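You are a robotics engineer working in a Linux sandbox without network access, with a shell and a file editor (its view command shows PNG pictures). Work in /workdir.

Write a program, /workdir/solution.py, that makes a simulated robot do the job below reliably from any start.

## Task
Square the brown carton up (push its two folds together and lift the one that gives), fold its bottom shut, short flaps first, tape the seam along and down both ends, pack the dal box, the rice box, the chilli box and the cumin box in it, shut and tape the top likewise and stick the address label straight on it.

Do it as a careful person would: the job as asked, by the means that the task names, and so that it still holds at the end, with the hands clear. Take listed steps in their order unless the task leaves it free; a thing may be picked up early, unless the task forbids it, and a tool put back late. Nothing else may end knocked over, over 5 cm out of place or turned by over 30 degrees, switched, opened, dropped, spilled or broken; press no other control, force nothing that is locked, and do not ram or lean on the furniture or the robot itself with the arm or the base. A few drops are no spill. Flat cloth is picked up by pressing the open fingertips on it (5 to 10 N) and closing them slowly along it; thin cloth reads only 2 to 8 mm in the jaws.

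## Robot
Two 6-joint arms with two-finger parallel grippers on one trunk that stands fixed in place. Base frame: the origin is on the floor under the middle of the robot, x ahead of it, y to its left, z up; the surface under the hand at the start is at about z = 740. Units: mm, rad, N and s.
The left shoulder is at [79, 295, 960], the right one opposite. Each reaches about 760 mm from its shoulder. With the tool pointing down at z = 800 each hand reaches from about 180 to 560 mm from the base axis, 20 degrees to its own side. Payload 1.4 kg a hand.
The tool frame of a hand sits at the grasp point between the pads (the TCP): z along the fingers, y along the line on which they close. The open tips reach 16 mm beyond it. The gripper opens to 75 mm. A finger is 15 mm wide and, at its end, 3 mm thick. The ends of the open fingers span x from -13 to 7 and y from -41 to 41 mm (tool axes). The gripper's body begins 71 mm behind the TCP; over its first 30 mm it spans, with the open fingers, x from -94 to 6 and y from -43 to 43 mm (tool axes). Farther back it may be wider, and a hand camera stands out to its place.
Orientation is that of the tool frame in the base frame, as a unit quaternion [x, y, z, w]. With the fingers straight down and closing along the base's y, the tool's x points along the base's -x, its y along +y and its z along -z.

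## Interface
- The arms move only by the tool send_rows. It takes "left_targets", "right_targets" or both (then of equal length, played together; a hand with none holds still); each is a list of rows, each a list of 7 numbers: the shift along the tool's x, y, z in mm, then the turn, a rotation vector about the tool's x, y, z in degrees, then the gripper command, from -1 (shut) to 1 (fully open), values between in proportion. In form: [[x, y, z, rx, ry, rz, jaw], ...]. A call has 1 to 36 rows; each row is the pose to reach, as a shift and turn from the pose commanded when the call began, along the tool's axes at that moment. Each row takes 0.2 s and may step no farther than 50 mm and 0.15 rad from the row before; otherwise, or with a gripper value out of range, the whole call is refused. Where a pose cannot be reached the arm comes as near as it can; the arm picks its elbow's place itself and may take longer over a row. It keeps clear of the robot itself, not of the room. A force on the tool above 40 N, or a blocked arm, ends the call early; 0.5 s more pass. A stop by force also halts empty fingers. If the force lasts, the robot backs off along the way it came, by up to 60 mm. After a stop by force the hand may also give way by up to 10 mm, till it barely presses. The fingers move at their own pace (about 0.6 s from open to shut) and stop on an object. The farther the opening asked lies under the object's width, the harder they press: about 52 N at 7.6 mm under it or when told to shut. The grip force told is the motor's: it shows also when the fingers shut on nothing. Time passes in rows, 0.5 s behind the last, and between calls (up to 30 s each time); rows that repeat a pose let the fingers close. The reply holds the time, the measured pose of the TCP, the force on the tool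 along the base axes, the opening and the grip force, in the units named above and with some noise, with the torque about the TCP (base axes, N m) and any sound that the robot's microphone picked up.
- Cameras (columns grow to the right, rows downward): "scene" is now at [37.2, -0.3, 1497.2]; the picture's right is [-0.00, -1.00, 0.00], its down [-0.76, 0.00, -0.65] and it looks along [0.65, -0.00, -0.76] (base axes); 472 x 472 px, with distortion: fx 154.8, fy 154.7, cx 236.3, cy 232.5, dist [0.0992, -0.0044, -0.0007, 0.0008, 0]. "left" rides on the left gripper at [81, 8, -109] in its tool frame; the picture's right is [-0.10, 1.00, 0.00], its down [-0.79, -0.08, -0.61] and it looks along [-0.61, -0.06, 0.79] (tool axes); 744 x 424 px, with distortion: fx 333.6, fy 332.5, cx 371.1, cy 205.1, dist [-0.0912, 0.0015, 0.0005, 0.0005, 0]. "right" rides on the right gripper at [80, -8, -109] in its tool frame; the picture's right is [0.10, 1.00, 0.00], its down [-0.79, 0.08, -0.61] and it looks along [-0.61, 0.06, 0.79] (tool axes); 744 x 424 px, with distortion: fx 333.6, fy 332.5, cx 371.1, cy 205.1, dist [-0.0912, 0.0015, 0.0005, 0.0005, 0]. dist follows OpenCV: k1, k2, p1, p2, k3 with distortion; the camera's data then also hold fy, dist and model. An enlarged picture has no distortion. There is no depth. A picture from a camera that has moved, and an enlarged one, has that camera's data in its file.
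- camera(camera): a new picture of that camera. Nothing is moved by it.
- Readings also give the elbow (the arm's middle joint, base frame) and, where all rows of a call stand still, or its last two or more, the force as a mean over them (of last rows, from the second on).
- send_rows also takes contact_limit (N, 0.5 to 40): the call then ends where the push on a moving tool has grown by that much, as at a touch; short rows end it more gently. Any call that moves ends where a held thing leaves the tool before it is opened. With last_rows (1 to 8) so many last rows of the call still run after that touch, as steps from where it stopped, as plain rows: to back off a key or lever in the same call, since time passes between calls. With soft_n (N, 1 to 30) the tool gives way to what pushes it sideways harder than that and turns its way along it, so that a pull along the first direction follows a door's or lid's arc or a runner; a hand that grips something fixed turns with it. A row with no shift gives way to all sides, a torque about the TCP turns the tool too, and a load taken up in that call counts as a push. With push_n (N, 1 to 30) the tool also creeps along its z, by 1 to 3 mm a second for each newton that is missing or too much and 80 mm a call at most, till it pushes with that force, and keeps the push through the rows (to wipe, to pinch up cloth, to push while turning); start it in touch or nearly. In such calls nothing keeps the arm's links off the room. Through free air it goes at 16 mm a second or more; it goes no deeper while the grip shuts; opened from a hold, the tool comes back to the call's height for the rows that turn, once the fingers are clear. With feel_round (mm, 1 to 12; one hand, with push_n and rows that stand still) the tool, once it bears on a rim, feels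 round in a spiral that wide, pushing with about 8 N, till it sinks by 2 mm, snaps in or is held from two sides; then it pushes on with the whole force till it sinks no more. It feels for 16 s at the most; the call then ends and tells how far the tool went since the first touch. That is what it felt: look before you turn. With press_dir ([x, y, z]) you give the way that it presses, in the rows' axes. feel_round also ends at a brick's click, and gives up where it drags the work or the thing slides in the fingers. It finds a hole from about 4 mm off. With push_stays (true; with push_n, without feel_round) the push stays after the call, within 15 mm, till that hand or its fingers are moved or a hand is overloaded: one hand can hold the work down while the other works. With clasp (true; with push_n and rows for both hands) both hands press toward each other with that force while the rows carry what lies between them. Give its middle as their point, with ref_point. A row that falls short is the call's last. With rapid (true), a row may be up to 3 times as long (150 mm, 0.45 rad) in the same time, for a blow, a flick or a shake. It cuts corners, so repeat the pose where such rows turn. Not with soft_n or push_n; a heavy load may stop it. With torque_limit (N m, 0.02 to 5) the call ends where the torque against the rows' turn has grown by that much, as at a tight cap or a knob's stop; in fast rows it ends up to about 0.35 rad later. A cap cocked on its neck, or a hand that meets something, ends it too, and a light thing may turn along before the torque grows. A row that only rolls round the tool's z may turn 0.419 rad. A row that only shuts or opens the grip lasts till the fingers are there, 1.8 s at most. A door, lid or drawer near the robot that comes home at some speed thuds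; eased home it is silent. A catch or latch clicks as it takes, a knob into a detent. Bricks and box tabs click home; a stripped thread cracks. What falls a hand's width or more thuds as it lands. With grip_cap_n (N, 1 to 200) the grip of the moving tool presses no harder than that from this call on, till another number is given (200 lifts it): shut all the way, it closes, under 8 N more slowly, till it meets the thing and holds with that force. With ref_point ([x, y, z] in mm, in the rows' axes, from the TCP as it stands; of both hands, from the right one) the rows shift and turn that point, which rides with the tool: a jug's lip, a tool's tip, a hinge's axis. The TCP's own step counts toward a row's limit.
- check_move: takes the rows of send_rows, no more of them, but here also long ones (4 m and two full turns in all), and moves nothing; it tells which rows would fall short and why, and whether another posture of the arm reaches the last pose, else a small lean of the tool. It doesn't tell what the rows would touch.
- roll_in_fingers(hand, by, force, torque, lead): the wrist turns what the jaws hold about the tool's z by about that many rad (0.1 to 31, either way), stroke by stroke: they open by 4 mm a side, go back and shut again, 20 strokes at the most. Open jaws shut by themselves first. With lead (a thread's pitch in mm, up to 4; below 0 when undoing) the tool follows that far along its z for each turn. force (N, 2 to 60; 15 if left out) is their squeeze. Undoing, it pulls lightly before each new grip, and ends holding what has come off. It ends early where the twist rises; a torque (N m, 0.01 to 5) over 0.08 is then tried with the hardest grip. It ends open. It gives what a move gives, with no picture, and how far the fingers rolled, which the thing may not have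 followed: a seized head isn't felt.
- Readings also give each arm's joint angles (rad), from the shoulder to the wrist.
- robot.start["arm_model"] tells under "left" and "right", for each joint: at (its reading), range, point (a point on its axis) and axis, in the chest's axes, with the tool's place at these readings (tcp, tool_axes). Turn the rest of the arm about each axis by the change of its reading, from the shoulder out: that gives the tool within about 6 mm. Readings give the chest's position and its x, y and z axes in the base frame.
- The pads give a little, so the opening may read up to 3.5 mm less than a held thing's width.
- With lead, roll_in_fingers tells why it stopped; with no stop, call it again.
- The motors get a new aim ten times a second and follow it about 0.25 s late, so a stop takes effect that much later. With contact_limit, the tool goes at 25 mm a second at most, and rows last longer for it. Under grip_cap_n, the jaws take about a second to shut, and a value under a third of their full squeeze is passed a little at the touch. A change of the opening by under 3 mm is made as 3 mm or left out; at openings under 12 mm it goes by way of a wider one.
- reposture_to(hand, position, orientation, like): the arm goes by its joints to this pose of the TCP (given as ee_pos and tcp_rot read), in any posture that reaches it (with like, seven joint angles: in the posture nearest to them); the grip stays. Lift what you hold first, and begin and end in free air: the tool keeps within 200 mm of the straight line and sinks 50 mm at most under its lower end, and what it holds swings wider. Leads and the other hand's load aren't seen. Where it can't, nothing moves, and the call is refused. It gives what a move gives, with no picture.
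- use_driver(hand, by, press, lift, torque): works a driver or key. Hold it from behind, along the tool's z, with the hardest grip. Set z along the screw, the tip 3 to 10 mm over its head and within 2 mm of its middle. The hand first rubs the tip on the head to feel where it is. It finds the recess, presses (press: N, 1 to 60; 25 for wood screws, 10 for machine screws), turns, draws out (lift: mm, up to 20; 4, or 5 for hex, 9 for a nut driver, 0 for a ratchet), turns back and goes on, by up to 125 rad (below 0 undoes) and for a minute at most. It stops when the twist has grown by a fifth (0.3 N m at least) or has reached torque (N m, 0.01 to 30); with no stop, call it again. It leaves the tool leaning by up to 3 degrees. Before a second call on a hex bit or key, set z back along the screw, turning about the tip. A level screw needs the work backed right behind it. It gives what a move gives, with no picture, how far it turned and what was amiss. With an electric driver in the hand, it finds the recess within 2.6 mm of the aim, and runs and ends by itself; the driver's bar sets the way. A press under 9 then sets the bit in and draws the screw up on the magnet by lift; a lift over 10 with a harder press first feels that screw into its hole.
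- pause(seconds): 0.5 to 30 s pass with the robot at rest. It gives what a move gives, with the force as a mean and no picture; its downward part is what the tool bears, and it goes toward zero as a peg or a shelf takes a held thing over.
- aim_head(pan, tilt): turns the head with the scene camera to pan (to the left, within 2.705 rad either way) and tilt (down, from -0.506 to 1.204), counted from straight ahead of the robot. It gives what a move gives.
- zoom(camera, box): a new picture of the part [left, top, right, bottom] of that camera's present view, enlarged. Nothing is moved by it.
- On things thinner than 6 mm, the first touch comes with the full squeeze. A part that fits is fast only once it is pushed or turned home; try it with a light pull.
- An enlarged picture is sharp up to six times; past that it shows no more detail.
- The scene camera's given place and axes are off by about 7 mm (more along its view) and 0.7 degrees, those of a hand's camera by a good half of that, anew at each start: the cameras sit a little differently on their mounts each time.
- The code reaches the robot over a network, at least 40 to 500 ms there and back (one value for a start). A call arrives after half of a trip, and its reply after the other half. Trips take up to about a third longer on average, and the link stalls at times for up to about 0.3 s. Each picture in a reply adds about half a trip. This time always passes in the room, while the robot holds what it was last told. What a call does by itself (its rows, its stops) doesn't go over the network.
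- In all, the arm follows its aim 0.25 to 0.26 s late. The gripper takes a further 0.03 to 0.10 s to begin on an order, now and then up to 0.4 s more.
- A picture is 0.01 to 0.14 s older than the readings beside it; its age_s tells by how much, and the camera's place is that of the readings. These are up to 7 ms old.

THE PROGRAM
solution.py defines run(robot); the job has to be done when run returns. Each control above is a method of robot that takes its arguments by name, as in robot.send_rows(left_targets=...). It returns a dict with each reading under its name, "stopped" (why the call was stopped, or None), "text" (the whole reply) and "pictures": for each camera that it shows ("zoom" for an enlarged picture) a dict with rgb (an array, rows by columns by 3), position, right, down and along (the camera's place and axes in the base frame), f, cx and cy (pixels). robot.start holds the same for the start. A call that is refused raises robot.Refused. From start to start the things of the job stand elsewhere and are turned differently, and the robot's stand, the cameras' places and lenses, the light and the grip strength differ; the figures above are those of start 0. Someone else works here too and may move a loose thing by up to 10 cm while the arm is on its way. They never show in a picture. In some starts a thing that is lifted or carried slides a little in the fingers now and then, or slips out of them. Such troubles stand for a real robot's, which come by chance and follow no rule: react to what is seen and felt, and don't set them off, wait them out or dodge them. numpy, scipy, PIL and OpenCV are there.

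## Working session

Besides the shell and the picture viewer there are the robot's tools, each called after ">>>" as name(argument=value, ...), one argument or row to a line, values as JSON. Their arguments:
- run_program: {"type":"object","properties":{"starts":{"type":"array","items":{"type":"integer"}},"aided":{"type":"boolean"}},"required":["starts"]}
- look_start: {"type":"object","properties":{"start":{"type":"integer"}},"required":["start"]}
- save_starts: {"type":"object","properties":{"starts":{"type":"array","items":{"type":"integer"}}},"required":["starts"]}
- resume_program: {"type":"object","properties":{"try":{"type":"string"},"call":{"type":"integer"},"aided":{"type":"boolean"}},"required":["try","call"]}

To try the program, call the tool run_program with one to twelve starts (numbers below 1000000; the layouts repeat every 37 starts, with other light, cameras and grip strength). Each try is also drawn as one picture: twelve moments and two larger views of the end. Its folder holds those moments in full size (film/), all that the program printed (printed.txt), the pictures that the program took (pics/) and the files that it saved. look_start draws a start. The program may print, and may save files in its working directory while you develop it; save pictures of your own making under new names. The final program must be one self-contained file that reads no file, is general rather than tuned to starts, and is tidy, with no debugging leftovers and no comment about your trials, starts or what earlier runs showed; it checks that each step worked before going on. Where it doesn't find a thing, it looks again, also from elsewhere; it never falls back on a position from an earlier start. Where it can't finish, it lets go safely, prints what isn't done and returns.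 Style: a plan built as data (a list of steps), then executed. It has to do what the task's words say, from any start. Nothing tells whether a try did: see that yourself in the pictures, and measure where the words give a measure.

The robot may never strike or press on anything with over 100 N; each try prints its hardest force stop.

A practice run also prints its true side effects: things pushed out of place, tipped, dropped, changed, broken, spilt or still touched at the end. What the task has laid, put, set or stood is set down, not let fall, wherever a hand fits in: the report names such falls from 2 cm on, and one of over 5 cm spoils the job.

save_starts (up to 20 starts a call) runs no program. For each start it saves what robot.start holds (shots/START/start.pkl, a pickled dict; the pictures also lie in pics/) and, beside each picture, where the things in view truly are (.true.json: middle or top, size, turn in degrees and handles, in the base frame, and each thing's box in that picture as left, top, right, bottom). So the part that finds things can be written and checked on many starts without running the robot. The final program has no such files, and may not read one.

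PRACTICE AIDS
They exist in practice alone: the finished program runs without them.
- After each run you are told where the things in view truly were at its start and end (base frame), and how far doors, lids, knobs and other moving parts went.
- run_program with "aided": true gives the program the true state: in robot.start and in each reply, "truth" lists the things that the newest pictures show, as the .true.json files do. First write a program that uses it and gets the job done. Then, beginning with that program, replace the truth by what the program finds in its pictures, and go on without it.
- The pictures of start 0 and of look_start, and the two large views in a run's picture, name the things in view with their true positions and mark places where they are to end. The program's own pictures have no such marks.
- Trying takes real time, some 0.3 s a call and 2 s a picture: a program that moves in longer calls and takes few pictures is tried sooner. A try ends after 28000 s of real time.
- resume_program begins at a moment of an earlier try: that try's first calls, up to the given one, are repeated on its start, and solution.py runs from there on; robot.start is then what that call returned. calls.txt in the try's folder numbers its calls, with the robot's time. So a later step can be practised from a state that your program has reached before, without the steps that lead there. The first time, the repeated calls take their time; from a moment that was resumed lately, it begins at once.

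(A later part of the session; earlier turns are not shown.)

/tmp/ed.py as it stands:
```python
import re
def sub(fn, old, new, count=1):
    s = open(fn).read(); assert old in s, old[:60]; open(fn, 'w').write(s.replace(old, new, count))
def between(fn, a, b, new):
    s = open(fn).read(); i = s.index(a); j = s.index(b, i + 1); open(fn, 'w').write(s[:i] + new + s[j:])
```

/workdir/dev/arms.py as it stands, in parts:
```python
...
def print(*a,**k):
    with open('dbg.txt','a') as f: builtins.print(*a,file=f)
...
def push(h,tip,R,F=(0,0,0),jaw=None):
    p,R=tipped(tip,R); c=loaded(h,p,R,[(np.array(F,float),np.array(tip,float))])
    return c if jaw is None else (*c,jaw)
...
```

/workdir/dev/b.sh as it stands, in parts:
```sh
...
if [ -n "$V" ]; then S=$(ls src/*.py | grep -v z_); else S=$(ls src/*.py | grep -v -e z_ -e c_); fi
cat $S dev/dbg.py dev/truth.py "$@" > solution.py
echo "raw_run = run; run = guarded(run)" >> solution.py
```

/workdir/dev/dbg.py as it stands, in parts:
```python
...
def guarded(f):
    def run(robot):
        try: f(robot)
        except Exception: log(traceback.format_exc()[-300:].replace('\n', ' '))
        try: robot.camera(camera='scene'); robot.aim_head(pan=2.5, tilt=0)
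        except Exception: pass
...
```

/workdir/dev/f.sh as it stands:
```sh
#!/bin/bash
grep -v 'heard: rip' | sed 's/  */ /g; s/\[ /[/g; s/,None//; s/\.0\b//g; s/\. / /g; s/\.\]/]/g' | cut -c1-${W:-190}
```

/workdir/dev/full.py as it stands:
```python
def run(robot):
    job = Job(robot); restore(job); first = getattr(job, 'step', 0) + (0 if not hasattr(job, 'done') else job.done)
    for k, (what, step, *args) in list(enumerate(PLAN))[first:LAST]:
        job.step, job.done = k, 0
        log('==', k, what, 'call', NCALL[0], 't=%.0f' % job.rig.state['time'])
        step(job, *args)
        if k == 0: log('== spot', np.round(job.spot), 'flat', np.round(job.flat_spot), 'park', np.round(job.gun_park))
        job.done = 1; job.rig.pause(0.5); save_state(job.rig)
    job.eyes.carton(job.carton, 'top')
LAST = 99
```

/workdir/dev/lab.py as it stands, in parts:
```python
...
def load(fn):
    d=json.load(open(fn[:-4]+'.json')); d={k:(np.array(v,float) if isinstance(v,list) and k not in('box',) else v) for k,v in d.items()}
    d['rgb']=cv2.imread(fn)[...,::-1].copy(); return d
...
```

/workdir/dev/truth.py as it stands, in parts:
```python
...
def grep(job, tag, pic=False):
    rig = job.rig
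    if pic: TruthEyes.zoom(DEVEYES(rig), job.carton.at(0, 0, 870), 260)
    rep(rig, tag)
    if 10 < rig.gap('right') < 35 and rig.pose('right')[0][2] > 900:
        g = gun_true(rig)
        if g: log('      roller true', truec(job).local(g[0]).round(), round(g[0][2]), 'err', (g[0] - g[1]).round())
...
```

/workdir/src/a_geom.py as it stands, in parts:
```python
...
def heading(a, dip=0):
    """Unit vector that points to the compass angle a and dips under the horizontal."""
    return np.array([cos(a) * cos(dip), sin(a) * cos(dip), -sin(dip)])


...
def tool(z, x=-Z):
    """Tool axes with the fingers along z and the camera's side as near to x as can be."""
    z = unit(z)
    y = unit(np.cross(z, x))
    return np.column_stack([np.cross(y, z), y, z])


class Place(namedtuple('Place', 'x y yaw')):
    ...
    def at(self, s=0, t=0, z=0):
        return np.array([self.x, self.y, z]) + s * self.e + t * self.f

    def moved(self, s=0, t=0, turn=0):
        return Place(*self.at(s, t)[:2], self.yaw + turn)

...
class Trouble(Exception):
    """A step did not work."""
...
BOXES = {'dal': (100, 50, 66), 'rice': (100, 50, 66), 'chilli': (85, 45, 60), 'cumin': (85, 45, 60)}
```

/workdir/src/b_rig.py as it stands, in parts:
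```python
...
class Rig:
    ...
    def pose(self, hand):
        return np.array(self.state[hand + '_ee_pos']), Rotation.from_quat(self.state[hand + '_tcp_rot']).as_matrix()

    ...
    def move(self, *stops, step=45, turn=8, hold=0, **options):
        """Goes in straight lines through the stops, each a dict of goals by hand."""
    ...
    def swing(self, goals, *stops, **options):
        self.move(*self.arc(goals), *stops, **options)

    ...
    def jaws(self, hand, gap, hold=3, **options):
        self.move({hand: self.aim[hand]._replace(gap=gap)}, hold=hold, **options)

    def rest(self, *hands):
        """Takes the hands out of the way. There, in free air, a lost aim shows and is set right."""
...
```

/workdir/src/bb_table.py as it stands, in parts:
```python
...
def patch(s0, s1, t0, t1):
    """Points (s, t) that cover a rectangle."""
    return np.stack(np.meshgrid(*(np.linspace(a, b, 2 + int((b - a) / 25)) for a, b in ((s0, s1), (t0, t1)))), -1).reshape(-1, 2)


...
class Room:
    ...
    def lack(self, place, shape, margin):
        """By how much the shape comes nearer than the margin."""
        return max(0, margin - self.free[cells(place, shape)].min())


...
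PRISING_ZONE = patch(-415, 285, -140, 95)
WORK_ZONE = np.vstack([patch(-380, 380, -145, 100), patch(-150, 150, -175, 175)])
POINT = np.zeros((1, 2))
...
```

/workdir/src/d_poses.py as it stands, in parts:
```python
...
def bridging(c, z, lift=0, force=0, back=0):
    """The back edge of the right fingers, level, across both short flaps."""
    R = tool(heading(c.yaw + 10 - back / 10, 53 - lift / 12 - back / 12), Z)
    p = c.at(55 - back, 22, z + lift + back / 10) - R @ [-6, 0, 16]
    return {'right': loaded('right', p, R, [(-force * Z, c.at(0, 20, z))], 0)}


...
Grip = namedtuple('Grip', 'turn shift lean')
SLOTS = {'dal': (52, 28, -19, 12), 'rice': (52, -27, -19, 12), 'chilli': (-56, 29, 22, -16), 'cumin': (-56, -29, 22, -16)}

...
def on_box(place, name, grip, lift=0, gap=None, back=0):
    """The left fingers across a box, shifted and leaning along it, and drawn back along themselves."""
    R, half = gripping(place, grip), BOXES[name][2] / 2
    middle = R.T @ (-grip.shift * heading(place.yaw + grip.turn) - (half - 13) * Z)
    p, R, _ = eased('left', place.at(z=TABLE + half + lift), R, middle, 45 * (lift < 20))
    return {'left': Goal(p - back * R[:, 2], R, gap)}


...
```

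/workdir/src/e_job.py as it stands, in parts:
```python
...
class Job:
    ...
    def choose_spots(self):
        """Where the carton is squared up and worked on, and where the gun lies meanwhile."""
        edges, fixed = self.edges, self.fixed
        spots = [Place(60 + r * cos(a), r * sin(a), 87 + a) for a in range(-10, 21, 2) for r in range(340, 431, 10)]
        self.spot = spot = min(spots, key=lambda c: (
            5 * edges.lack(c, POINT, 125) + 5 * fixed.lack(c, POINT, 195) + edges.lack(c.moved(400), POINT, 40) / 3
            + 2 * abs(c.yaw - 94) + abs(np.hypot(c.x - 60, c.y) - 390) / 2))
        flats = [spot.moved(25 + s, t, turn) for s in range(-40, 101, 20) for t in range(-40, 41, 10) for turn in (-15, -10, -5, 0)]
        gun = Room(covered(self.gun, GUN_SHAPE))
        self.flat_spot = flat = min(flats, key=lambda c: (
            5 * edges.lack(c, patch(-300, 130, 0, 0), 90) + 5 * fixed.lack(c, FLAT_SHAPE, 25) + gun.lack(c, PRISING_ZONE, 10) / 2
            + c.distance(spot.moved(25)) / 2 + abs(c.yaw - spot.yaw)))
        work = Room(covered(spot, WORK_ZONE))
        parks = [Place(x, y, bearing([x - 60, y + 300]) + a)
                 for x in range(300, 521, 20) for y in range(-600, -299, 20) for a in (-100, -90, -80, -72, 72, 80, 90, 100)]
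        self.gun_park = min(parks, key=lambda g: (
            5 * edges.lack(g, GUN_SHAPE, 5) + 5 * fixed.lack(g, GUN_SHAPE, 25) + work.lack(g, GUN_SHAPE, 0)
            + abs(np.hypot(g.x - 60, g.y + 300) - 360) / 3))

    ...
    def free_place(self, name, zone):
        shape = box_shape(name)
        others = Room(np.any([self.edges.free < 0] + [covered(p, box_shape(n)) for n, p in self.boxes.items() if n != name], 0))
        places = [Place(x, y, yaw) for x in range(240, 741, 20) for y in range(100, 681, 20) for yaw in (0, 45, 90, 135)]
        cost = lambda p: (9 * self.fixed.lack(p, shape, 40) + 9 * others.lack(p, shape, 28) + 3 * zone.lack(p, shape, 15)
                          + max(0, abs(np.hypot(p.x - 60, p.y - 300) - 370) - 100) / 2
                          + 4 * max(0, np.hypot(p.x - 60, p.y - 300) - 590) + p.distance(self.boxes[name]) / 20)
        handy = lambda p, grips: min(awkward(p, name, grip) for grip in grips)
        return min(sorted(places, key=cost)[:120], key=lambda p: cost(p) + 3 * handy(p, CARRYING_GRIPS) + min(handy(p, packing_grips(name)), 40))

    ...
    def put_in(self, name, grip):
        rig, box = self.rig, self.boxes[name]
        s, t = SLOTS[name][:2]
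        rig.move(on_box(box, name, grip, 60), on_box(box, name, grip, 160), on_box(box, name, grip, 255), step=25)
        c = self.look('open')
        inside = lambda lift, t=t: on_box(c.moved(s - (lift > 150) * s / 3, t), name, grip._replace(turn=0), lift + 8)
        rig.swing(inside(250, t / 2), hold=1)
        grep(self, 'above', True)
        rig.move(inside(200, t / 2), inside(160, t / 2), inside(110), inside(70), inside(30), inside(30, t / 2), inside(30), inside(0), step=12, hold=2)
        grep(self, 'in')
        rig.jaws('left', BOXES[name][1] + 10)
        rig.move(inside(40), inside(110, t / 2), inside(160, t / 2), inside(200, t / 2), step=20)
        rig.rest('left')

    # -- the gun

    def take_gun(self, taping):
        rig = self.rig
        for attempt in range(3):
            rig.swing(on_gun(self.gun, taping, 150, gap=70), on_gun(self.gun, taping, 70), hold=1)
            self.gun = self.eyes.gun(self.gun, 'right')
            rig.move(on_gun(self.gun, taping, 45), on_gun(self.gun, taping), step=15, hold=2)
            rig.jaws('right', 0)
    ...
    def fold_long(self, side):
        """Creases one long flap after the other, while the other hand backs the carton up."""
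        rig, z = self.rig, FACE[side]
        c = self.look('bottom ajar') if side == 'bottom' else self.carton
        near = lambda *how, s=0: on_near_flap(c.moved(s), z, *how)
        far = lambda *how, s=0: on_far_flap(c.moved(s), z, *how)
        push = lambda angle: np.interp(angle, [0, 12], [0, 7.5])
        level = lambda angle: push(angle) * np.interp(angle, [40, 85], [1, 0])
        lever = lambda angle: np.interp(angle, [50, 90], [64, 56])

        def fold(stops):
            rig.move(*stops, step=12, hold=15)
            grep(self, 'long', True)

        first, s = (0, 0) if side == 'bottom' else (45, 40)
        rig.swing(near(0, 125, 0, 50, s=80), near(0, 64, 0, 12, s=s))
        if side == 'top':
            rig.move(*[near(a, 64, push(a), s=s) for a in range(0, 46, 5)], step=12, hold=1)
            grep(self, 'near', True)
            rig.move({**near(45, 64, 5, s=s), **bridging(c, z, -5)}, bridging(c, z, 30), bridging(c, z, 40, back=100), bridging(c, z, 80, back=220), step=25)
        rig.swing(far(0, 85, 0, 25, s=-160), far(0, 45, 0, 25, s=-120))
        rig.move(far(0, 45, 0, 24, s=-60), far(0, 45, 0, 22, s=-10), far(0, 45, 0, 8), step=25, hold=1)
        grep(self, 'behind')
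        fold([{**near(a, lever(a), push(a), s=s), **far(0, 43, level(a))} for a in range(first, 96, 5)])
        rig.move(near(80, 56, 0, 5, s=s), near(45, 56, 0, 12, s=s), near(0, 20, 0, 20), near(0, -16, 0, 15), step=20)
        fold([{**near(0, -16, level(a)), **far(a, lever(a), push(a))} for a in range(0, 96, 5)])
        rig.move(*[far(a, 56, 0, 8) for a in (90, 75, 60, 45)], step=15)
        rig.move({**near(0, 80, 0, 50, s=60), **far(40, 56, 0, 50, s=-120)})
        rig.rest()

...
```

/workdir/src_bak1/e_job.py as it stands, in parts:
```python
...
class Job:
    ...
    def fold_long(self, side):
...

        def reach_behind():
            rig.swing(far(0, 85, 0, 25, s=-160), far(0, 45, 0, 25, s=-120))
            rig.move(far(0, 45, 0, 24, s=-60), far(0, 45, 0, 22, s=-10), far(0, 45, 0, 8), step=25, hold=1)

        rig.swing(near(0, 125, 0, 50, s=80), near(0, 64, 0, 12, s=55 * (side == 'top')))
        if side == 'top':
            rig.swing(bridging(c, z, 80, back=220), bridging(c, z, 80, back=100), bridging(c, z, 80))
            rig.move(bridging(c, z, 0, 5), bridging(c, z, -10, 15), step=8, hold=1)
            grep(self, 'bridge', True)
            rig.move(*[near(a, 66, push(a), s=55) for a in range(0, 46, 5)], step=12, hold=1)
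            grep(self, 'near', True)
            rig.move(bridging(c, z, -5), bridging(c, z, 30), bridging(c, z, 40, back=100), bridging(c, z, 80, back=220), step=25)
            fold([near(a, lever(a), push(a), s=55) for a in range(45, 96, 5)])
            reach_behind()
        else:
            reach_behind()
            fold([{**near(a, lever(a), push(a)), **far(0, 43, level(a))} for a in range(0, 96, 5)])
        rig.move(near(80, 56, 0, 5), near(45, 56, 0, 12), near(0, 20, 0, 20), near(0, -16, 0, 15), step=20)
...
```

>>> run_program(
  starts=[0,17,24],
  aided=true,
)

```text
start 0: the program ran to its end; ended at 559 s after 231 calls; force stops 0; side effects: kit carton right is still touched; kit carton left top is still touched; picture: runs/070_start0/film.png
truly, at the start (base frame, mm): dal box middle [422.0, 170.0, 773.0], turned 120.0 degrees; brown carton inside top [420.0, -44.0, 828.0], turned -83.0 degrees; rice box middle [521.0, 297.0, 773.0], turned 52.0 degrees; chilli box middle [383.0, 316.0, 770.0], turned 91.0 degrees; cumin box middle [666.0, 181.0, 770.0], turned -6.0 degrees; address label middle [777.0, -377.0, 815.0], turned -111.0 degrees; brown carton front bottom flap middle [371.0, -51.0, 742.0], turned to 0.0 degrees (shut 90.0, open 0.0); brown carton left bottom flap middle [371.0, -15.0, 749.0], turned to 0.0 degrees (shut 90.0, open 0.0); brown carton back bottom flap middle [393.0, -219.0, 752.0], turned to 0.0 degrees (shut 90.0, open 0.0); brown carton left wall middle [460.0, -4.0, 749.0], turned to 2.0 degrees (shut 90.0, open 0.0); brown carton back wall middle [486.0, -207.0, 752.0], turned to 178.0 degrees (shut 90.0, open 0.0); brown carton front top flap middle [557.0, -27.0, 742.0], turned to 0.0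 degrees (shut 90.0, open 0.0); brown carton left top flap middle [549.0, 7.0, 749.0], turned to 0.0 degrees (shut 90.0, open 0.0); brown carton back top flap middle [579.0, -196.0, 752.0], turned to 0.0 degrees (shut 90.0, open 0.0)
truly, at the end (base frame, mm): brown carton middle [378.0, 38.0, 792.0], turned 89.0 degrees; dal box middle [407.0, 397.0, 773.0], turned -180.0 degrees; brown carton inside top [465.0, 36.0, 748.0], turned 89.0 degrees; rice box middle [656.0, 247.0, 773.0], turned 91.0 degrees; chilli box middle [520.0, 415.0, 770.0], turned 1.0 degrees; cumin box middle [615.0, 357.0, 770.0], turned -89.0 degrees; brown carton right wall middle [468.0, 161.0, 792.0], turned to 87.8 degrees (shut 90.0, open 0.0); brown carton left wall middle [463.0, -82.0, 792.0], turned to 87.8 degrees (shut 90.0, open 0.0); brown carton left top flap middle [463.0, -81.0, 882.0], turned to 1.3 degrees (shut 90.0, open 0.0); brown carton right top flap middle [468.0, 161.0, 882.0], turned to -0.0 degrees (shut 90.0, open 0.0); brown carton right bottom flap middle [468.0, 118.0, 746.0], turned to 90.0 degrees (shut 90.0, open 0.0); brown carton left bottom flap middle [462.0, -39.0, 746.0], turned to 90.0 degrees (shut 90.0, open 0.0); brown carton front bottom flap middle [421.0, 37.0, 742.0], turned to 90.3 degrees (shut 90.0, open 0.0); brown carton front top flap middle [379.0, 38.0, 886.0], turned to 1.0 degrees (shut 90.0, open 0.0); brown carton back bottom flap middle [509.0, 42.0, 742.0], turned to 90.3 degrees (shut 90.0, open 0.0); brown carton back wall middle [552.0, 41.0, 792.0], turned to 92.2 degrees (shut 90.0, open 0.0)
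truly, parts that move: brown carton front bottom flap turns from 90 (shut) to 0 (open) degrees: 0 at the start, -1.3 to 90.3 on the way, 90.3 at the end; brown carton left bottom flap turns from 90 (shut) to 0 (open) degrees: 0 at the start, 0 to 151 on the way, 90 at the end; brown carton back bottom flap turns from 90 (shut) to 0 (open) degrees: 0 at the start, -1.3 to 90.4 on the way, 90.3 at the end; brown carton left wall turns from 90 (shut) to 0 (open) degrees: 2 at the start, 2 to 135 on the way, 87.8 at the end; brown carton back wall turns from 90 (shut) to 0 (open) degrees: 178 at the start, 45 to 178 on the way, 92.2 at the end; brown carton front top flap turns from 90 (shut) to 0 (open) degrees: 0 at the start, -1.5 to 3.9 on the way, 1 at the end; brown carton left top flap turns from 90 (shut) to 0 (open) degrees: 0 at the start, 0 to 1.3 on the way, 1.3 at the end; brown carton back top flap turns from 90 (shut) to 0 (open) degrees: 0 at the start, -0.4 to 3.1 on the way, -0.4 at the end

start 17: the program ran to its end; ended at 843 s after 337 calls; force stops 1, the hardest at 44 N; side effects: kit carton front top is still touched; picture: runs/070_start17/film.png
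truly, at the start (base frame, mm): dal box middle [352.0, 357.0, 773.0], turned 149.0 degrees; brown carton inside top [457.0, 147.0, 828.0], turned -117.0 degrees; rice box middle [372.0, 510.0, 773.0], turned 170.0 degrees; chilli box middle [477.0, 361.0, 770.0], turned 113.0 degrees; cumin box middle [631.0, 359.0, 770.0], turned -28.0 degrees; address label middle [674.0, -233.0, 815.0], turned -88.0 degrees; brown carton back bottom flap middle [336.0, 18.0, 752.0], turned to 0.0 degrees (shut 90.0, open 0.0); brown carton right bottom flap middle [323.0, -15.0, 745.0], turned to -0.0 degrees (shut 90.0, open 0.0); brown carton back wall middle [419.0, -25.0, 752.0], turned to 178.0 degrees (shut 90.0, open 0.0); brown carton front bottom flap middle [413.0, 169.0, 742.0], turned to 0.0 degrees (shut 90.0, open 0.0); brown carton back top flap middle [503.0, -67.0, 752.0], turned to 0.0 degrees (shut 90.0, open 0.0); brown carton left bottom flap middle [433.0, 199.0, 749.0], turned to 0.0 degrees (shut 90.0, open 0.0); brown carton left wall middle [513.0, 158.0, 749.0], turned to 2.0 degrees (shut 90.0, open 0.0); brown carton front top flap middle [580.0, 84.0, 742.0], turned to 0.0 degrees (shut 90.0, open 0.0); brown carton left top flap middle [593.0, 117.0, 749.0], turned to 0.0 degrees (shut 90.0, open 0.0)
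truly, at the end (base frame, mm): brown carton middle [345.0, 57.0, 792.0], turned 83.0 degrees; dal box middle [466.0, 80.0, 780.0], turned -92.0 degrees; chilli box middle [452.0, -20.0, 777.0], turned 80.0 degrees; cumin box middle [393.0, -12.0, 777.0], turned -99.0 degrees; address label middle [674.0, -233.0, 815.0], turned -88.0 degrees; brown carton right top flap middle [441.0, 125.0, 849.0], turned to 76.9 degrees (shut 90.0, open 0.0); brown carton front top flap middle [353.0, 56.0, 885.0], turned to 10.6 degrees (shut 90.0, open 0.0); brown carton back top flap middle [516.0, 35.0, 886.0], turned to 1.4 degrees (shut 90.0, open 0.0); brown carton right wall middle [447.0, 167.0, 792.0], turned to 89.9 degrees (shut 90.0, open 0.0); brown carton left top flap middle [421.0, -33.0, 849.0], turned to 77.0 degrees (shut 90.0, open 0.0); brown carton back wall middle [517.0, 35.0, 792.0], turned to 90.1 degrees (shut 90.0, open 0.0); brown carton right bottom flap middle [441.0, 124.0, 745.0], turned to 89.7 degrees (shut 90.0, open 0.0); brown carton back bottom flap middle [474.0, 40.0, 742.0], turned to 90.0 degrees (shut 90.0, open 0.0); brown carton left wall middle [416.0, -75.0, 792.0], turned to 89.9 degrees (shut 90.0, open 0.0); red tape gun middle [394.0, -452.0, 769.0], turned 38.0 degrees; leaflet middle [795.0, 68.0, 873.0], turned -85.0 degrees
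truly, parts that move: brown carton back bottom flap turns from 90 (shut) to 0 (open) degrees: 0 at the start, -1.5 to 90.4 on the way, 90 at the end; brown carton right bottom flap turns from 90 (shut) to 0 (open) degrees: -0 at the start, -0 to 153.1 on the way, 89.7 at the end; brown carton back wall turns from 90 (shut) to 0 (open) degrees: 178 at the start, 45 to 178 on the way, 90.1 at the end; brown carton front bottom flap turns from 90 (shut) to 0 (open) degrees: 0 at the start, -1.5 to 90.4 on the way, 90.3 at the end; brown carton back top flap turns from 90 (shut) to 0 (open) degrees: 0 at the start, 0 to 11.6 on the way, 1.4 at the end; brown carton left bottom flap turns from 90 (shut) to 0 (open) degrees: 0 at the start, 0 to 150.3 on the way, 89.8 at the end; brown carton left wall turns from 90 (shut) to 0 (open) degrees: 2 at the start, 2 to 135 on the way, 89.9 at the end; brown carton front top flap turns from 90 (shut) to 0 (open) degrees: 0 at the start, -1.5 to 31.5 on the way, 10.6 at the end

start 24: the program ran to its end; ended at 638 s after 256 calls; force stops 1, the hardest at 51 N; side effects: kit rice is still touched; picture: runs/070_start24/film.png
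truly, at the start (base frame, mm): dal box middle [260.0, 369.0, 773.0], turned 92.0 degrees; brown carton inside top [417.0, 160.0, 828.0], turned -80.0 degrees; rice box middle [361.0, 415.0, 773.0], turned -115.0 degrees; chilli box middle [504.0, 368.0, 770.0], turned -142.0 degrees; cumin box middle [663.0, 381.0, 770.0], turned -92.0 degrees; address label middle [637.0, -240.0, 815.0], turned -106.0 degrees; brown carton back bottom flap middle [397.0, -15.0, 752.0], turned to 0.0 degrees (shut 90.0, open 0.0); brown carton left bottom flap middle [367.0, 187.0, 749.0], turned to 0.0 degrees (shut 90.0, open 0.0); brown carton front bottom flap middle [369.0, 152.0, 742.0], turned to 0.0 degrees (shut 90.0, open 0.0); brown carton back wall middle [490.0, 0.0, 752.0], turned to 178.0 degrees (shut 90.0, open 0.0); brown carton left wall middle [455.0, 202.0, 749.0], turned to 2.0 degrees (shut 90.0, open 0.0); brown carton left top flap middle [544.0, 217.0, 749.0], turned to 0.0 degrees (shut 90.0, open 0.0); brown carton back top flap middle [582.0, 16.0, 752.0], turned to 0.0 degrees (shut 90.0, open 0.0); brown carton front top flap middle [554.0, 183.0, 742.0], turned to 0.0 degrees (shut 90.0, open 0.0); red tape gun middle [393.0, -345.0, 769.0], turned 4.0 degrees
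truly, at the end (base frame, mm): brown carton middle [363.0, 33.0, 792.0], turned 93.0 degrees; dal box middle [470.0, 88.0, 780.0], turned -88.0 degrees; rice box middle [425.0, 72.0, 844.0], turned 92.0 degrees; chilli box middle [499.0, 485.0, 770.0], turned -91.0 degrees; cumin box middle [663.0, 381.0, 770.0], turned -92.0 degrees; address label middle [637.0, -240.0, 815.0], turned -106.0 degrees; brown carton front top flap middle [364.0, 33.0, 886.0], turned to 1.0 degrees (shut 90.0, open 0.0); brown carton right top flap middle [443.0, 161.0, 882.0], turned to 1.4 degrees (shut 90.0, open 0.0); brown carton back top flap middle [536.0, 47.0, 886.0], turned to -0.1 degrees (shut 90.0, open 0.0); brown carton right wall middle [444.0, 162.0, 792.0], turned to 88.2 degrees (shut 90.0, open 0.0); brown carton back wall middle [536.0, 47.0, 792.0], turned to 91.8 degrees (shut 90.0, open 0.0); brown carton right bottom flap middle [447.0, 119.0, 745.0], turned to 89.7 degrees (shut 90.0, open 0.0); brown carton back bottom flap middle [493.0, 45.0, 742.0], turned to 90.0 degrees (shut 90.0, open 0.0); brown carton left top flap middle [456.0, -81.0, 882.0], turned to 1.4 degrees (shut 90.0, open 0.0); brown carton left bottom flap middle [453.0, -39.0, 745.0], turned to 89.7 degrees (shut 90.0, open 0.0); brown carton left wall middle [456.0, -82.0, 792.0], turned to 88.2 degrees (shut 90.0, open 0.0)
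truly, parts that move: brown carton back bottom flap turns from 90 (shut) to 0 (open) degrees: 0 at the start, -1.5 to 90.3 on the way, 90 at the end; brown carton left bottom flap turns from 90 (shut) to 0 (open) degrees: 0 at the start, 0 to 149.9 on the way, 89.7 at the end; brown carton front bottom flap turns from 90 (shut) to 0 (open) degrees: 0 at the start, -1.5 to 90.3 on the way, 90.2 at the end; brown carton back wall turns from 90 (shut) to 0 (open) degrees: 178 at the start, 45 to 178 on the way, 91.8 at the end; brown carton left wall turns from 90 (shut) to 0 (open) degrees: 2 at the start, 2 to 135 on the way, 88.2 at the end; brown carton left top flap turns from 90 (shut) to 0 (open) degrees: 0 at the start, 0 to 9 on the way, 1.4 at the end; brown carton back top flap turns from 90 (shut) to 0 (open) degrees: 0 at the start, -4.4 to 1.9 on the way, -0.1 at the end; brown carton front top flap turns from 90 (shut) to 0 (open) degrees: 0 at the start, -3.2 to 4.1 on the way, 1 at the end
```

```bash
cd /workdir; for a in "0 12" "17 17" "24 13"; do set -- $a; echo "# $1"; sed -n "/^== $2 /,\$p" runs/070_start$1/dbg.txt | W=200 dev/f.sh | sed -E 's/^.*(Trouble)/\1/' | tail -13; done; ls runs/070_start17/pics/*.png | tail -5
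```

```text
# 0
== 12 turn the carton over call 220 t=532
clasped t=542 l tip[453 161 857] e[17 23 -5] F[-1 8 0] g1 | r tip[460 -79 859] e[17 -21 -4] F[-1 -8 -1] g50 i:([458,37,922],92) lw:87.8
rolled t=553 l tip[453 163 907] e[10 18 -2] F[0 8 -2] g0 | r tip[457 -78 914] e[3 -19 4] F[-1 -8 1] g50 i:([465,33,839],89) lw:87.8
 ## 556 the left wrist leant on something, up to 11 N stops so far: 1 stopped 
Trouble: a move ended early: stopped in row 13 (left han
# 17
== 18 fold the long flaps of the top call 306 t=759
 ## 762 the right forearm leant on something, up to 7 N
 ## 766 the right forearm leant on something, up to 5 N
near t=766 l tip[390 48 886] e[-10 -21 11] F[-7 0 5] g0 | r tip[459 85 817] e[23 18 63] F[-2 -2 11] g0 C:([356,29,792],96,90) lw:87.8 ltf:107.2 rtf:106.5 ftf:31.5
behind t=776 l tip[394 50 888] e[-5 -11 6] F[-4 0 4] g0 | r tip[561 29 892] e[15 -7 2] F[-3 -2 1] g0 C:([373,31,792],100,90) lw:87.8 rtf:77.4 ftf:20.4
long t=783 l tip[370 50 835] e[-4 -21 29] F[-11 5 18] g0 | r tip[553 27 893] e[15 -9 5] F[3 -2 1] g0 C:([370,42,792],96,90) lw:87.8 rtf:77.4 ftf:17.6
long t=796 l tip[353 1 827] e[-2 1 -2] F[-1 0 1] g0 | r tip[525 23 930] e[70 10 123] F[0 -6 20] g0 C:([349,50,792],89,90) ltf:78.1 rtf:78 ftf:11.4 btf:11.6
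== 19 hold the top down call 322 t=808
 carton top [426 48 84] guess [442 38 96]
 carton top [431 46 83] guess [448 41 93]
creased t=828 C:([345,57,792],83,90)
 ## 840 stops so far: 1, the hardest at 44 N stopped in row 24 (left hand): th
Trouble: a move ended early: stopped in row 24 (left hand): the force on the tool passed i
# 24
== 13 pack the dal box call 216 t=550
 carton open [422 35 91] guess [448 41 93]
 carton open [449 35 93] guess [448 41 93]
above t=589 l tip[456 52 1028] e[-2 -2 -11] F[-1 1 -2] g49 i:([449,35,748],93)
in t=596 l tip[471 67 788] e[-4 -2 2] F[1 -1 1] g49 i:([449,35,748],93)
 packed dal [50 23] 780 -1 0
== 14 pack the rice box call 242 t=609
 rice [392, 488, 773] -180 0 guess [400 480 0]
above t=628 l tip[428 49 1028] e[-4 -2 -11] F[1 -1 -1] g49 i:([449,35,748],93)
 ## 634 stops so far: 1, the hardest at 51 N stopped in row 25 (left hand): th
Trouble: a move ended early: stopped in row 25 (left hand): the force on the tool passed i
runs/070_start17/pics/367_zoom.png
runs/070_start17/pics/368_scene.png
runs/070_start17/pics/376_zoom.png
runs/070_start17/pics/377_scene.png
runs/070_start17/pics/380_scene.png
```

```bash
cd /workdir
cat > /tmp/p.py <<'EOF'
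exec(open('dev/ed.py').read())
J,P='src/e_job.py','src/d_poses.py'
sub(P, "p = c.at(55 - back, 22,", "p = c.at(55 - back, 30,")
sub(P, "R = tool(heading(c.yaw + 10 - back / 10,", "R = tool(heading(c.yaw + 7 - back / 15,")
between(J, "        first, s = (0, 0) if side", "        fold([{**near(0, -16, level(a))", '''        def reach_behind():
            rig.swing(far(0, 85, 0, 25, s=-160), far(0, 45, 0, 25, s=-120))
            rig.move(far(0, 45, 0, 24, s=-60), far(0, 45, 0, 22, s=-10), far(0, 45, 0, 8), step=25, hold=1)

        rig.swing(near(0, 125, 0, 50, s=80), near(0, 64, 0, 12, s=40 * (side == 'top')))
        if side == 'top':
            rig.move(*[near(a, 70, 1.2 * push(a), s=40) for a in range(0, 71, 5)], step=12, hold=3)
            grep(self, 'near', True)
            fold([{**near(a, 66, 9, s=40), **bridging(c, z, lift, force, back)}
                  for a, lift, force, back in ((72, -8, 8, 0), (76, 0, 6, 45), (82, 5, 4, 90), (90, 15, 0, 130), (95, 80, 0, 220))])
            reach_behind()
        else:
            reach_behind()
            fold([{**near(a, lever(a), push(a)), **far(0, 43, level(a))} for a in range(0, 96, 5)])
        rig.move(near(80, 56, 0, 5), near(45, 56, 0, 12), near(0, 20, 0, 20), near(0, -16, 0, 15), step=20)
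        grep(self, 'eased')
''')
sub(P, "SLOTS = {'dal': (52, 28, -19, 12), 'rice': (52, -27, -19, 12), 'chilli': (-56, 29, 22, -16), 'cumin': (-56, -29, 22, -16)}",
       "SLOTS = {'dal': (60, 41, -19, 12), 'rice': (60, -41, -19, 12), 'chilli': (-62, 41, 22, -16), 'cumin': (-62, -41, 22, -16)}")
between(J, "        inside = lambda lift, t=t:", "    # -- the gun", '''        inside = lambda lift, out=1: on_box(c.moved(s * (0.5 + out / 2), t * out), name, grip._replace(turn=0), lift + 8)
        rig.swing(inside(250, 0.3), inside(200, 0.3), hold=1)
        grep(self, 'above', True)
        rig.move(inside(160, 0.3), inside(110, 0.9), step=15)
        for out in (1, 1.25, 0.75):
            rig.move(inside(85, out), inside(40, out), step=12, hold=2)
            grep(self, 'half')
            if rig.pose('left')[0][2] < rig.aim['left'].p[2] + 13:
                break
            rig.move(inside(85, out), step=15)
        else:
            raise Trouble('the %s box does not go in' % name)
        rig.move(inside(0, out), step=10, hold=2)
        grep(self, 'in')
        rig.jaws('left', BOXES[name][1] + 10)
        rig.move(inside(40, out), inside(70, out), inside(130, 0.5), inside(200, 0.3), step=20)
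        rig.rest('left')

''')
sub('src/bb_table.py', "WORK_ZONE = np.vstack([patch(-380, 380, -145, 100), patch(-150, 150, -175, 175)])", "WORK_ZONE = np.vstack([patch(-380, 352, -120, 90), patch(-150, 150, -175, 175)])")
sub(J, "edges.lack(c.moved(400), POINT, 40) / 3", "edges.lack(c.moved(440), POINT, 20) / 2")
sub(J, "3 * zone.lack(p, shape, 15)", "9 * zone.lack(p, shape, 12)")
EOF
python3 /tmp/p.py; dev/b.sh dev/full.py;  FACE=1 L=1 S=7 python3 dev/dry2.py 2>&1 | grep -v -e '^== [0-9]' -e 'low 7[12]' -e turn_round | tail -6;  dev/b.sh dev/full.py; grep -E '^== 1[3-9]' runs/070_start17/dbg.txt | cut -c1-70; sed -n '30,70p' dev/dry2.py | grep -n -i -E 'spot|DRYTRUTH|environ' | cut -c1-240
```

```text
== spot [449.  27.  91.] flat [449.  52.  91.] park [ 360. -500. -106.]
  low 750 near 13 ['fold_short:344']
  low 822 near 16 ['fold_short:346', '<lambda>:333']
  low 826 near 17 ['fold_long:368']
  low 761 near 11 ['fold_long:370', 'fold:359']
dry ok 1192 s 370 calls
== 13 pack the dal box call 213 t=545
== 14 pack the rice box call 233 t=588
== 15 pack the chilli box call 253 t=628
== 16 pack the cumin box call 274 t=671
== 17 fold the short flaps of the top call 294 t=711
== 18 fold the long flaps of the top call 306 t=759
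== 19 hold the top down call 322 t=808
19:if os.environ.get('S'):
22:        for t in json.load(open('/workdir/shots/%s/pics/000_%s.true.json'%(os.environ['S'],cc)))['things']: th[t['name']]=t
24:    for f in glob.glob('/workdir/runs/*_start%s/all.pkl'%os.environ['S']): th.update(pickle.load(open(f,'rb')))
25:    g['DRYTRUTH']=list(th.values())
```

>>> resume_program(
  try="070_start17",
  call=213,
  aided=true,
)

```text
start 17: the program ran to its end; ended at 668 s after 61 calls; force stops 0; side effects: kit chilli is still touched; picture: runs/071_start17/film.png
truly, at the start (base frame, mm): dal box middle [352.0, 357.0, 773.0], turned 149.0 degrees; brown carton inside top [457.0, 147.0, 828.0], turned -117.0 degrees; rice box middle [372.0, 510.0, 773.0], turned 170.0 degrees; chilli box middle [477.0, 361.0, 770.0], turned 113.0 degrees; cumin box middle [631.0, 359.0, 770.0], turned -28.0 degrees; address label middle [674.0, -233.0, 815.0], turned -88.0 degrees; brown carton back bottom flap middle [336.0, 18.0, 752.0], turned to 0.0 degrees (shut 90.0, open 0.0); brown carton right bottom flap middle [323.0, -15.0, 745.0], turned to -0.0 degrees (shut 90.0, open 0.0); brown carton back wall middle [419.0, -25.0, 752.0], turned to 178.0 degrees (shut 90.0, open 0.0); brown carton front bottom flap middle [413.0, 169.0, 742.0], turned to 0.0 degrees (shut 90.0, open 0.0); brown carton back top flap middle [503.0, -67.0, 752.0], turned to 0.0 degrees (shut 90.0, open 0.0); brown carton left bottom flap middle [433.0, 199.0, 749.0], turned to 0.0 degrees (shut 90.0, open 0.0); brown carton left wall middle [513.0, 158.0, 749.0], turned to 2.0 degrees (shut 90.0, open 0.0); brown carton front top flap middle [580.0, 84.0, 742.0], turned to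 0.0 degrees (shut 90.0, open 0.0); brown carton left top flap middle [593.0, 117.0, 749.0], turned to 0.0 degrees (shut 90.0, open 0.0)
truly, at the end (base frame, mm): brown carton middle [345.0, 34.0, 792.0], turned 97.0 degrees; dal box middle [465.0, 88.0, 780.0], turned -82.0 degrees; rice box middle [395.0, 91.0, 780.0], turned 98.0 degrees; chilli box middle [460.0, -5.0, 854.0], turned 99.0 degrees; cumin box middle [631.0, 359.0, 770.0], turned -28.0 degrees; address label middle [674.0, -233.0, 815.0], turned -88.0 degrees; brown carton back top flap middle [517.0, 62.0, 886.0], turned to -1.5 degrees (shut 90.0, open 0.0); brown carton left top flap middle [446.0, -74.0, 882.0], turned to -1.5 degrees (shut 90.0, open 0.0); brown carton back wall middle [516.0, 62.0, 792.0], turned to 92.2 degrees (shut 90.0, open 0.0); brown carton front top flap middle [344.0, 34.0, 886.0], turned to -1.5 degrees (shut 90.0, open 0.0); brown carton left wall middle [446.0, -73.0, 792.0], turned to 87.8 degrees (shut 90.0, open 0.0); brown carton left bottom flap middle [439.0, -30.0, 746.0], turned to 89.9 degrees (shut 90.0, open 0.0); brown carton back bottom flap middle [473.0, 57.0, 742.0], turned to 90.2 degrees (shut 90.0, open 0.0); brown carton right top flap middle [414.0, 169.0, 882.0], turned to 0.0 degrees (shut 90.0, open 0.0); brown carton right bottom flap middle [422.0, 126.0, 746.0], turned to 89.9 degrees (shut 90.0, open 0.0); brown carton right wall middle [415.0, 169.0, 792.0], turned to 87.8 degrees (shut 90.0, open 0.0)
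truly, parts that move: brown carton back bottom flap turns from 90 (shut) to 0 (open) degrees: 0 at the start, -1.5 to 90.4 on the way, 90.2 at the end; brown carton right bottom flap turns from 90 (shut) to 0 (open) degrees: -0 at the start, -0 to 153.1 on the way, 89.9 at the end; brown carton back wall turns from 90 (shut) to 0 (open) degrees: 178 at the start, 45 to 178 on the way, 92.2 at the end; brown carton front bottom flap turns from 90 (shut) to 0 (open) degrees: 0 at the start, -1.5 to 90.4 on the way, 90.2 at the end; brown carton back top flap turns from 90 (shut) to 0 (open) degrees: 0 at the start, -2.5 to 1.8 on the way, -1.5 at the end; brown carton left bottom flap turns from 90 (shut) to 0 (open) degrees: 0 at the start, 0 to 150.3 on the way, 89.9 at the end; brown carton left wall turns from 90 (shut) to 0 (open) degrees: 2 at the start, 2 to 135 on the way, 87.8 at the end; brown carton front top flap turns from 90 (shut) to 0 (open) degrees: 0 at the start, -1.5 to 3.9 on the way, -1.5 at the end
```

```bash
cd /workdir; cat runs/071_start17/dbg.txt | W=175 dev/f.sh | sed -E 's/^.*(Trouble)/\1/; s/ lw:8[0-9.]*//' | grep -v -e '^above' -e '^in ' | tail -50
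```

```text
restored 545 545
== 13 pack the dal box call 0 t=545
half t=573 l tip[481 82 818] e[-2 -3 -8] F[0 0 -2] g49 i:([448,39,748],96)
 carton open [448 46 96] guess [448 39 96]
 packed dal [41 39] 780 1 0
== 14 pack the rice box call 21 t=588
half t=612 l tip[397 82 813] e[-5 -1 -12] F[-1 1 -4] g49 i:([435,45,748],97)
 carton open [431 45 97] guess [448 46 96]
 packed rice [50 -30] 780 1 0
== 15 pack the chilli box call 40 t=627
half t=655 l tip[478 -5 834] e[0 -7 13] F[3 -2 6] g44 i:([431,45,748],97)
half t=659 l tip[485 -4 837] e[-4 -1 16] F[-3 2 5] g44 i:([431,45,748],97) btf:-2.5
half t=663 l tip[469 2 834] e[2 -7 13] F[1 -1 5] g44 i:([431,45,748],97)
line 638, in pack self.put_in(name, self.take_box(name, dict.fromkeys(grips, 0))) ~~~~~~~~~~~^^^^^^^^^^^^^^^^^^^^^^^^^^^^^^^^^^^^^^^^^^^^^^^^^^^^ File "solution.py", line 659,
```

```bash
cd /workdir; ls runs/071_start17 runs/071_start17/film | tr '\n' ' '; python3 - <<'EOF'
import cv2,glob,json
im=cv2.imread('/workdir/runs/071_start17/film.png'); print(im.shape)
f=sorted(glob.glob('/workdir/runs/071_start17/pics/*_scene.png'))[-1]
a=cv2.imread(f)[150:290,160:300]; a=cv2.resize(a,None,fx=3,fy=3,interpolation=cv2.INTER_CUBIC)
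b=cv2.imread(sorted(glob.glob('/workdir/runs/071_start17/film/*'))[-1]); print(b.shape)
b=cv2.resize(b,None,fx=420/b.shape[0],fy=420/b.shape[0])
import numpy as np
cv2.imwrite('/workdir/v/a.png',np.hstack([a,b[:420]]))
for t in json.load(open(f[:-4]+'.true.json'))['things']:
    if 'chilli' in t['name']: print(t)
EOF
```

```text
runs/071_start17: calls.txt dbg.txt film film.png pics printed.txt rooms.pkl solution.py state2.pkl  runs/071_start17/film: 00_0s.png 01_23s.png 02_60s.png 03_83s.png 04_123s.png 05_158s.png 06_226s.png 07_289s.png 08_407s.png 09_508s.png 10_632s.png 11_668s.png (1000, 1280, 3)
(400, 640, 3)Traceback (most recent call last):
  File "<stdin>", line 9, in <module>
FileNotFoundError: [Errno 2] No such file or directory: '/workdir/runs/071_start17/pics/321_scene.true.json'
```

View /workdir/v/a.png

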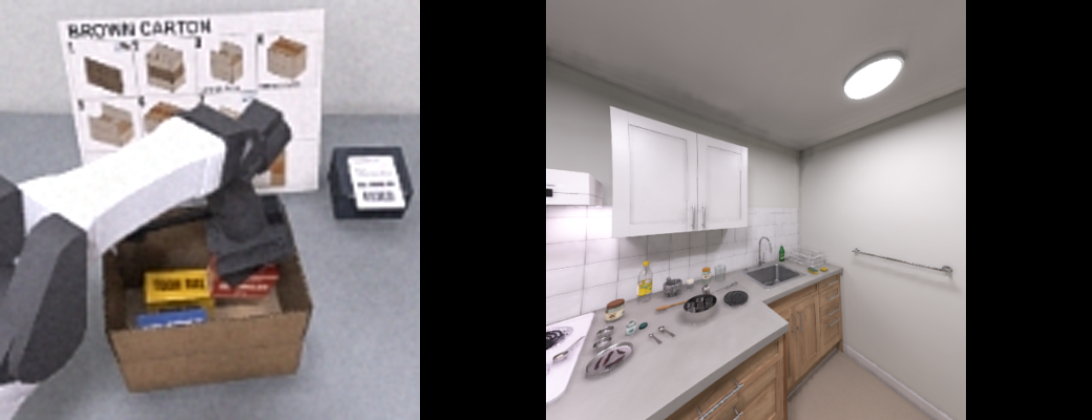

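```bash
cd /workdir; cat > /tmp/p.py <<'EOF'
exec(open('dev/ed.py').read())
J,P='src/e_job.py','src/d_poses.py'
sub(P, "SLOTS = {'dal': (60, 41, -19, 12), 'rice': (60, -41, -19, 12), 'chilli': (-62, 41, 22, -16), 'cumin': (-62, -41, 22, -16)}",
       "SLOTS = {'dal': (65, 40, -24, 15), 'rice': (65, -40, -24, 15), 'chilli': (-73, 40, 26, -22), 'cumin': (-73, -40, 26, -22)}")
sub(J, "for out in (1, 1.25, 0.75):", "for out in (1, 1.2, 0.8):")
sub('dev/dbg.py', "; robot.aim_head(pan=2.5, tilt=0)", "")
sub('dev/dbg.py', "[-300:]", "[-200:]")
EOF
python3 /tmp/p.py; dev/b.sh dev/full.py;  FACE=1 L=1 S=17 python3 dev/dry2.py 2>&1 | grep -v -e '^== [0-9]' -e 'low 7[12]' -e turn_round -e fold_ | tail -6;  dev/b.sh dev/full.py
```

```text
== spot [448.  41.  93.] flat [447.  66.  93.] park [ 360. -500.   38.]
dry ok 1117 s 350 calls
```

>>> resume_program(
  try="070_start17",
  call=213,
  aided=true,
)

```text
start 17: the program ran to its end; ended at 1075 s after 227 calls; force stops 1, the hardest at 47 N; side effects: kit gun is still touched; picture: runs/072_start17/film.png
truly, at the start (base frame, mm): dal box middle [352.0, 357.0, 773.0], turned 149.0 degrees; brown carton inside top [457.0, 147.0, 828.0], turned -117.0 degrees; rice box middle [372.0, 510.0, 773.0], turned 170.0 degrees; chilli box middle [477.0, 361.0, 770.0], turned 113.0 degrees; cumin box middle [631.0, 359.0, 770.0], turned -28.0 degrees; address label middle [674.0, -233.0, 815.0], turned -88.0 degrees; brown carton back bottom flap middle [336.0, 18.0, 752.0], turned to 0.0 degrees (shut 90.0, open 0.0); brown carton right bottom flap middle [323.0, -15.0, 745.0], turned to -0.0 degrees (shut 90.0, open 0.0); brown carton back wall middle [419.0, -25.0, 752.0], turned to 178.0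 degrees (shut 90.0, open 0.0); brown carton front bottom flap middle [413.0, 169.0, 742.0], turned to 0.0 degrees (shut 90.0, open 0.0); brown carton back top flap middle [503.0, -67.0, 752.0], turned to 0.0 degrees (shut 90.0, open 0.0); brown carton left bottom flap middle [433.0, 199.0, 749.0], turned to 0.0 degrees (shut 90.0, open 0.0); brown carton left wall middle [513.0, 158.0, 749.0], turned to 2.0 degrees (shut 90.0, open 0.0); brown carton front top flap middle [580.0, 84.0, 742.0], turned to 0.0 degrees (shut 90.0, open 0.0); brown carton left top flap middle [593.0, 117.0, 749.0], turned to 0.0 degrees (shut 90.0, open 0.0)
truly, at the end (base frame, mm): brown carton middle [497.0, 26.0, 792.0], turned -106.0 degrees; cumin box middle [463.0, 114.0, 777.0], turned 73.0 degrees; address label middle [674.0, -233.0, 815.0], turned -88.0 degrees; red tape gun middle [516.0, -404.0, 783.0], turned 56.0 degrees; brown carton left wall middle [446.0, 165.0, 792.0], turned to 88.7 degrees (shut 90.0, open 0.0); label feeder middle [700.0, -232.0, 777.0], turned -88.0 degrees; brown carton left top flap middle [435.0, 123.0, 839.0], turned to 90.0 degrees (shut 90.0, open 0.0); brown carton right wall middle [379.0, -69.0, 792.0], turned to 88.7 degrees (shut 90.0, open 0.0); brown carton back bottom flap middle [370.0, 58.0, 742.0], turned to 90.0 degrees (shut 90.0, open 0.0); brown carton front top flap middle [455.0, 38.0, 843.0], turned to 90.3 degrees (shut 90.0, open 0.0); yellow t-shirt middle [830.0, -721.0, 772.0], its own corners (two of the hem, then the upper outer ends) [[751.0, -725.0, 741.0], [823.0, -717.0, 741.0], [879.0, -819.0, 741.0], [775.0, -644.0, 741.0]], the middle of its top edge [914.0, -744.0, 745.0], 21% lying open; brown carton back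 top flap middle [370.0, 58.0, 843.0], turned to 90.3 degrees (shut 90.0, open 0.0); brown carton back wall middle [329.0, 70.0, 792.0], turned to 91.3 degrees (shut 90.0, open 0.0); brown carton right bottom flap middle [390.0, -28.0, 745.0], turned to 89.7 degrees (shut 90.0, open 0.0); leaflet middle [795.0, 68.0, 873.0], turned -85.0 degrees; brown carton right top flap middle [390.0, -28.0, 839.0], turned to 90.0 degrees (shut 90.0, open 0.0)
truly, parts that move: brown carton back bottom flap turns from 90 (shut) to 0 (open) degrees: 0 at the start, 0 to 90.3 on the way, 90 at the end; brown carton right bottom flap turns from 90 (shut) to 0 (open) degrees: -0 at the start, -0 to 90.3 on the way, 89.7 at the end; brown carton back wall turns from 90 (shut) to 0 (open) degrees: 178 at the start, 91.3 to 178 on the way, 91.3 at the end; brown carton front bottom flap turns from 90 (shut) to 0 (open) degrees: 0 at the start, 0 to 0 on the way, 0 at the end; brown carton back top flap turns from 90 (shut) to 0 (open) degrees: 0 at the start, -1.6 to 90.3 on the way, 90.3 at the end; brown carton left bottom flap turns from 90 (shut) to 0 (open) degrees: 0 at the start, 0 to 90.1 on the way, 89.7 at the end; brown carton left wall turns from 90 (shut) to 0 (open) degrees: 2 at the start, 2 to 88.7 on the way, 88.7 at the end; brown carton front top flap turns from 90 (shut) to 0 (open) degrees: 0 at the start, -4.7 to 90.3 on the way, 90.3 at the end
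```

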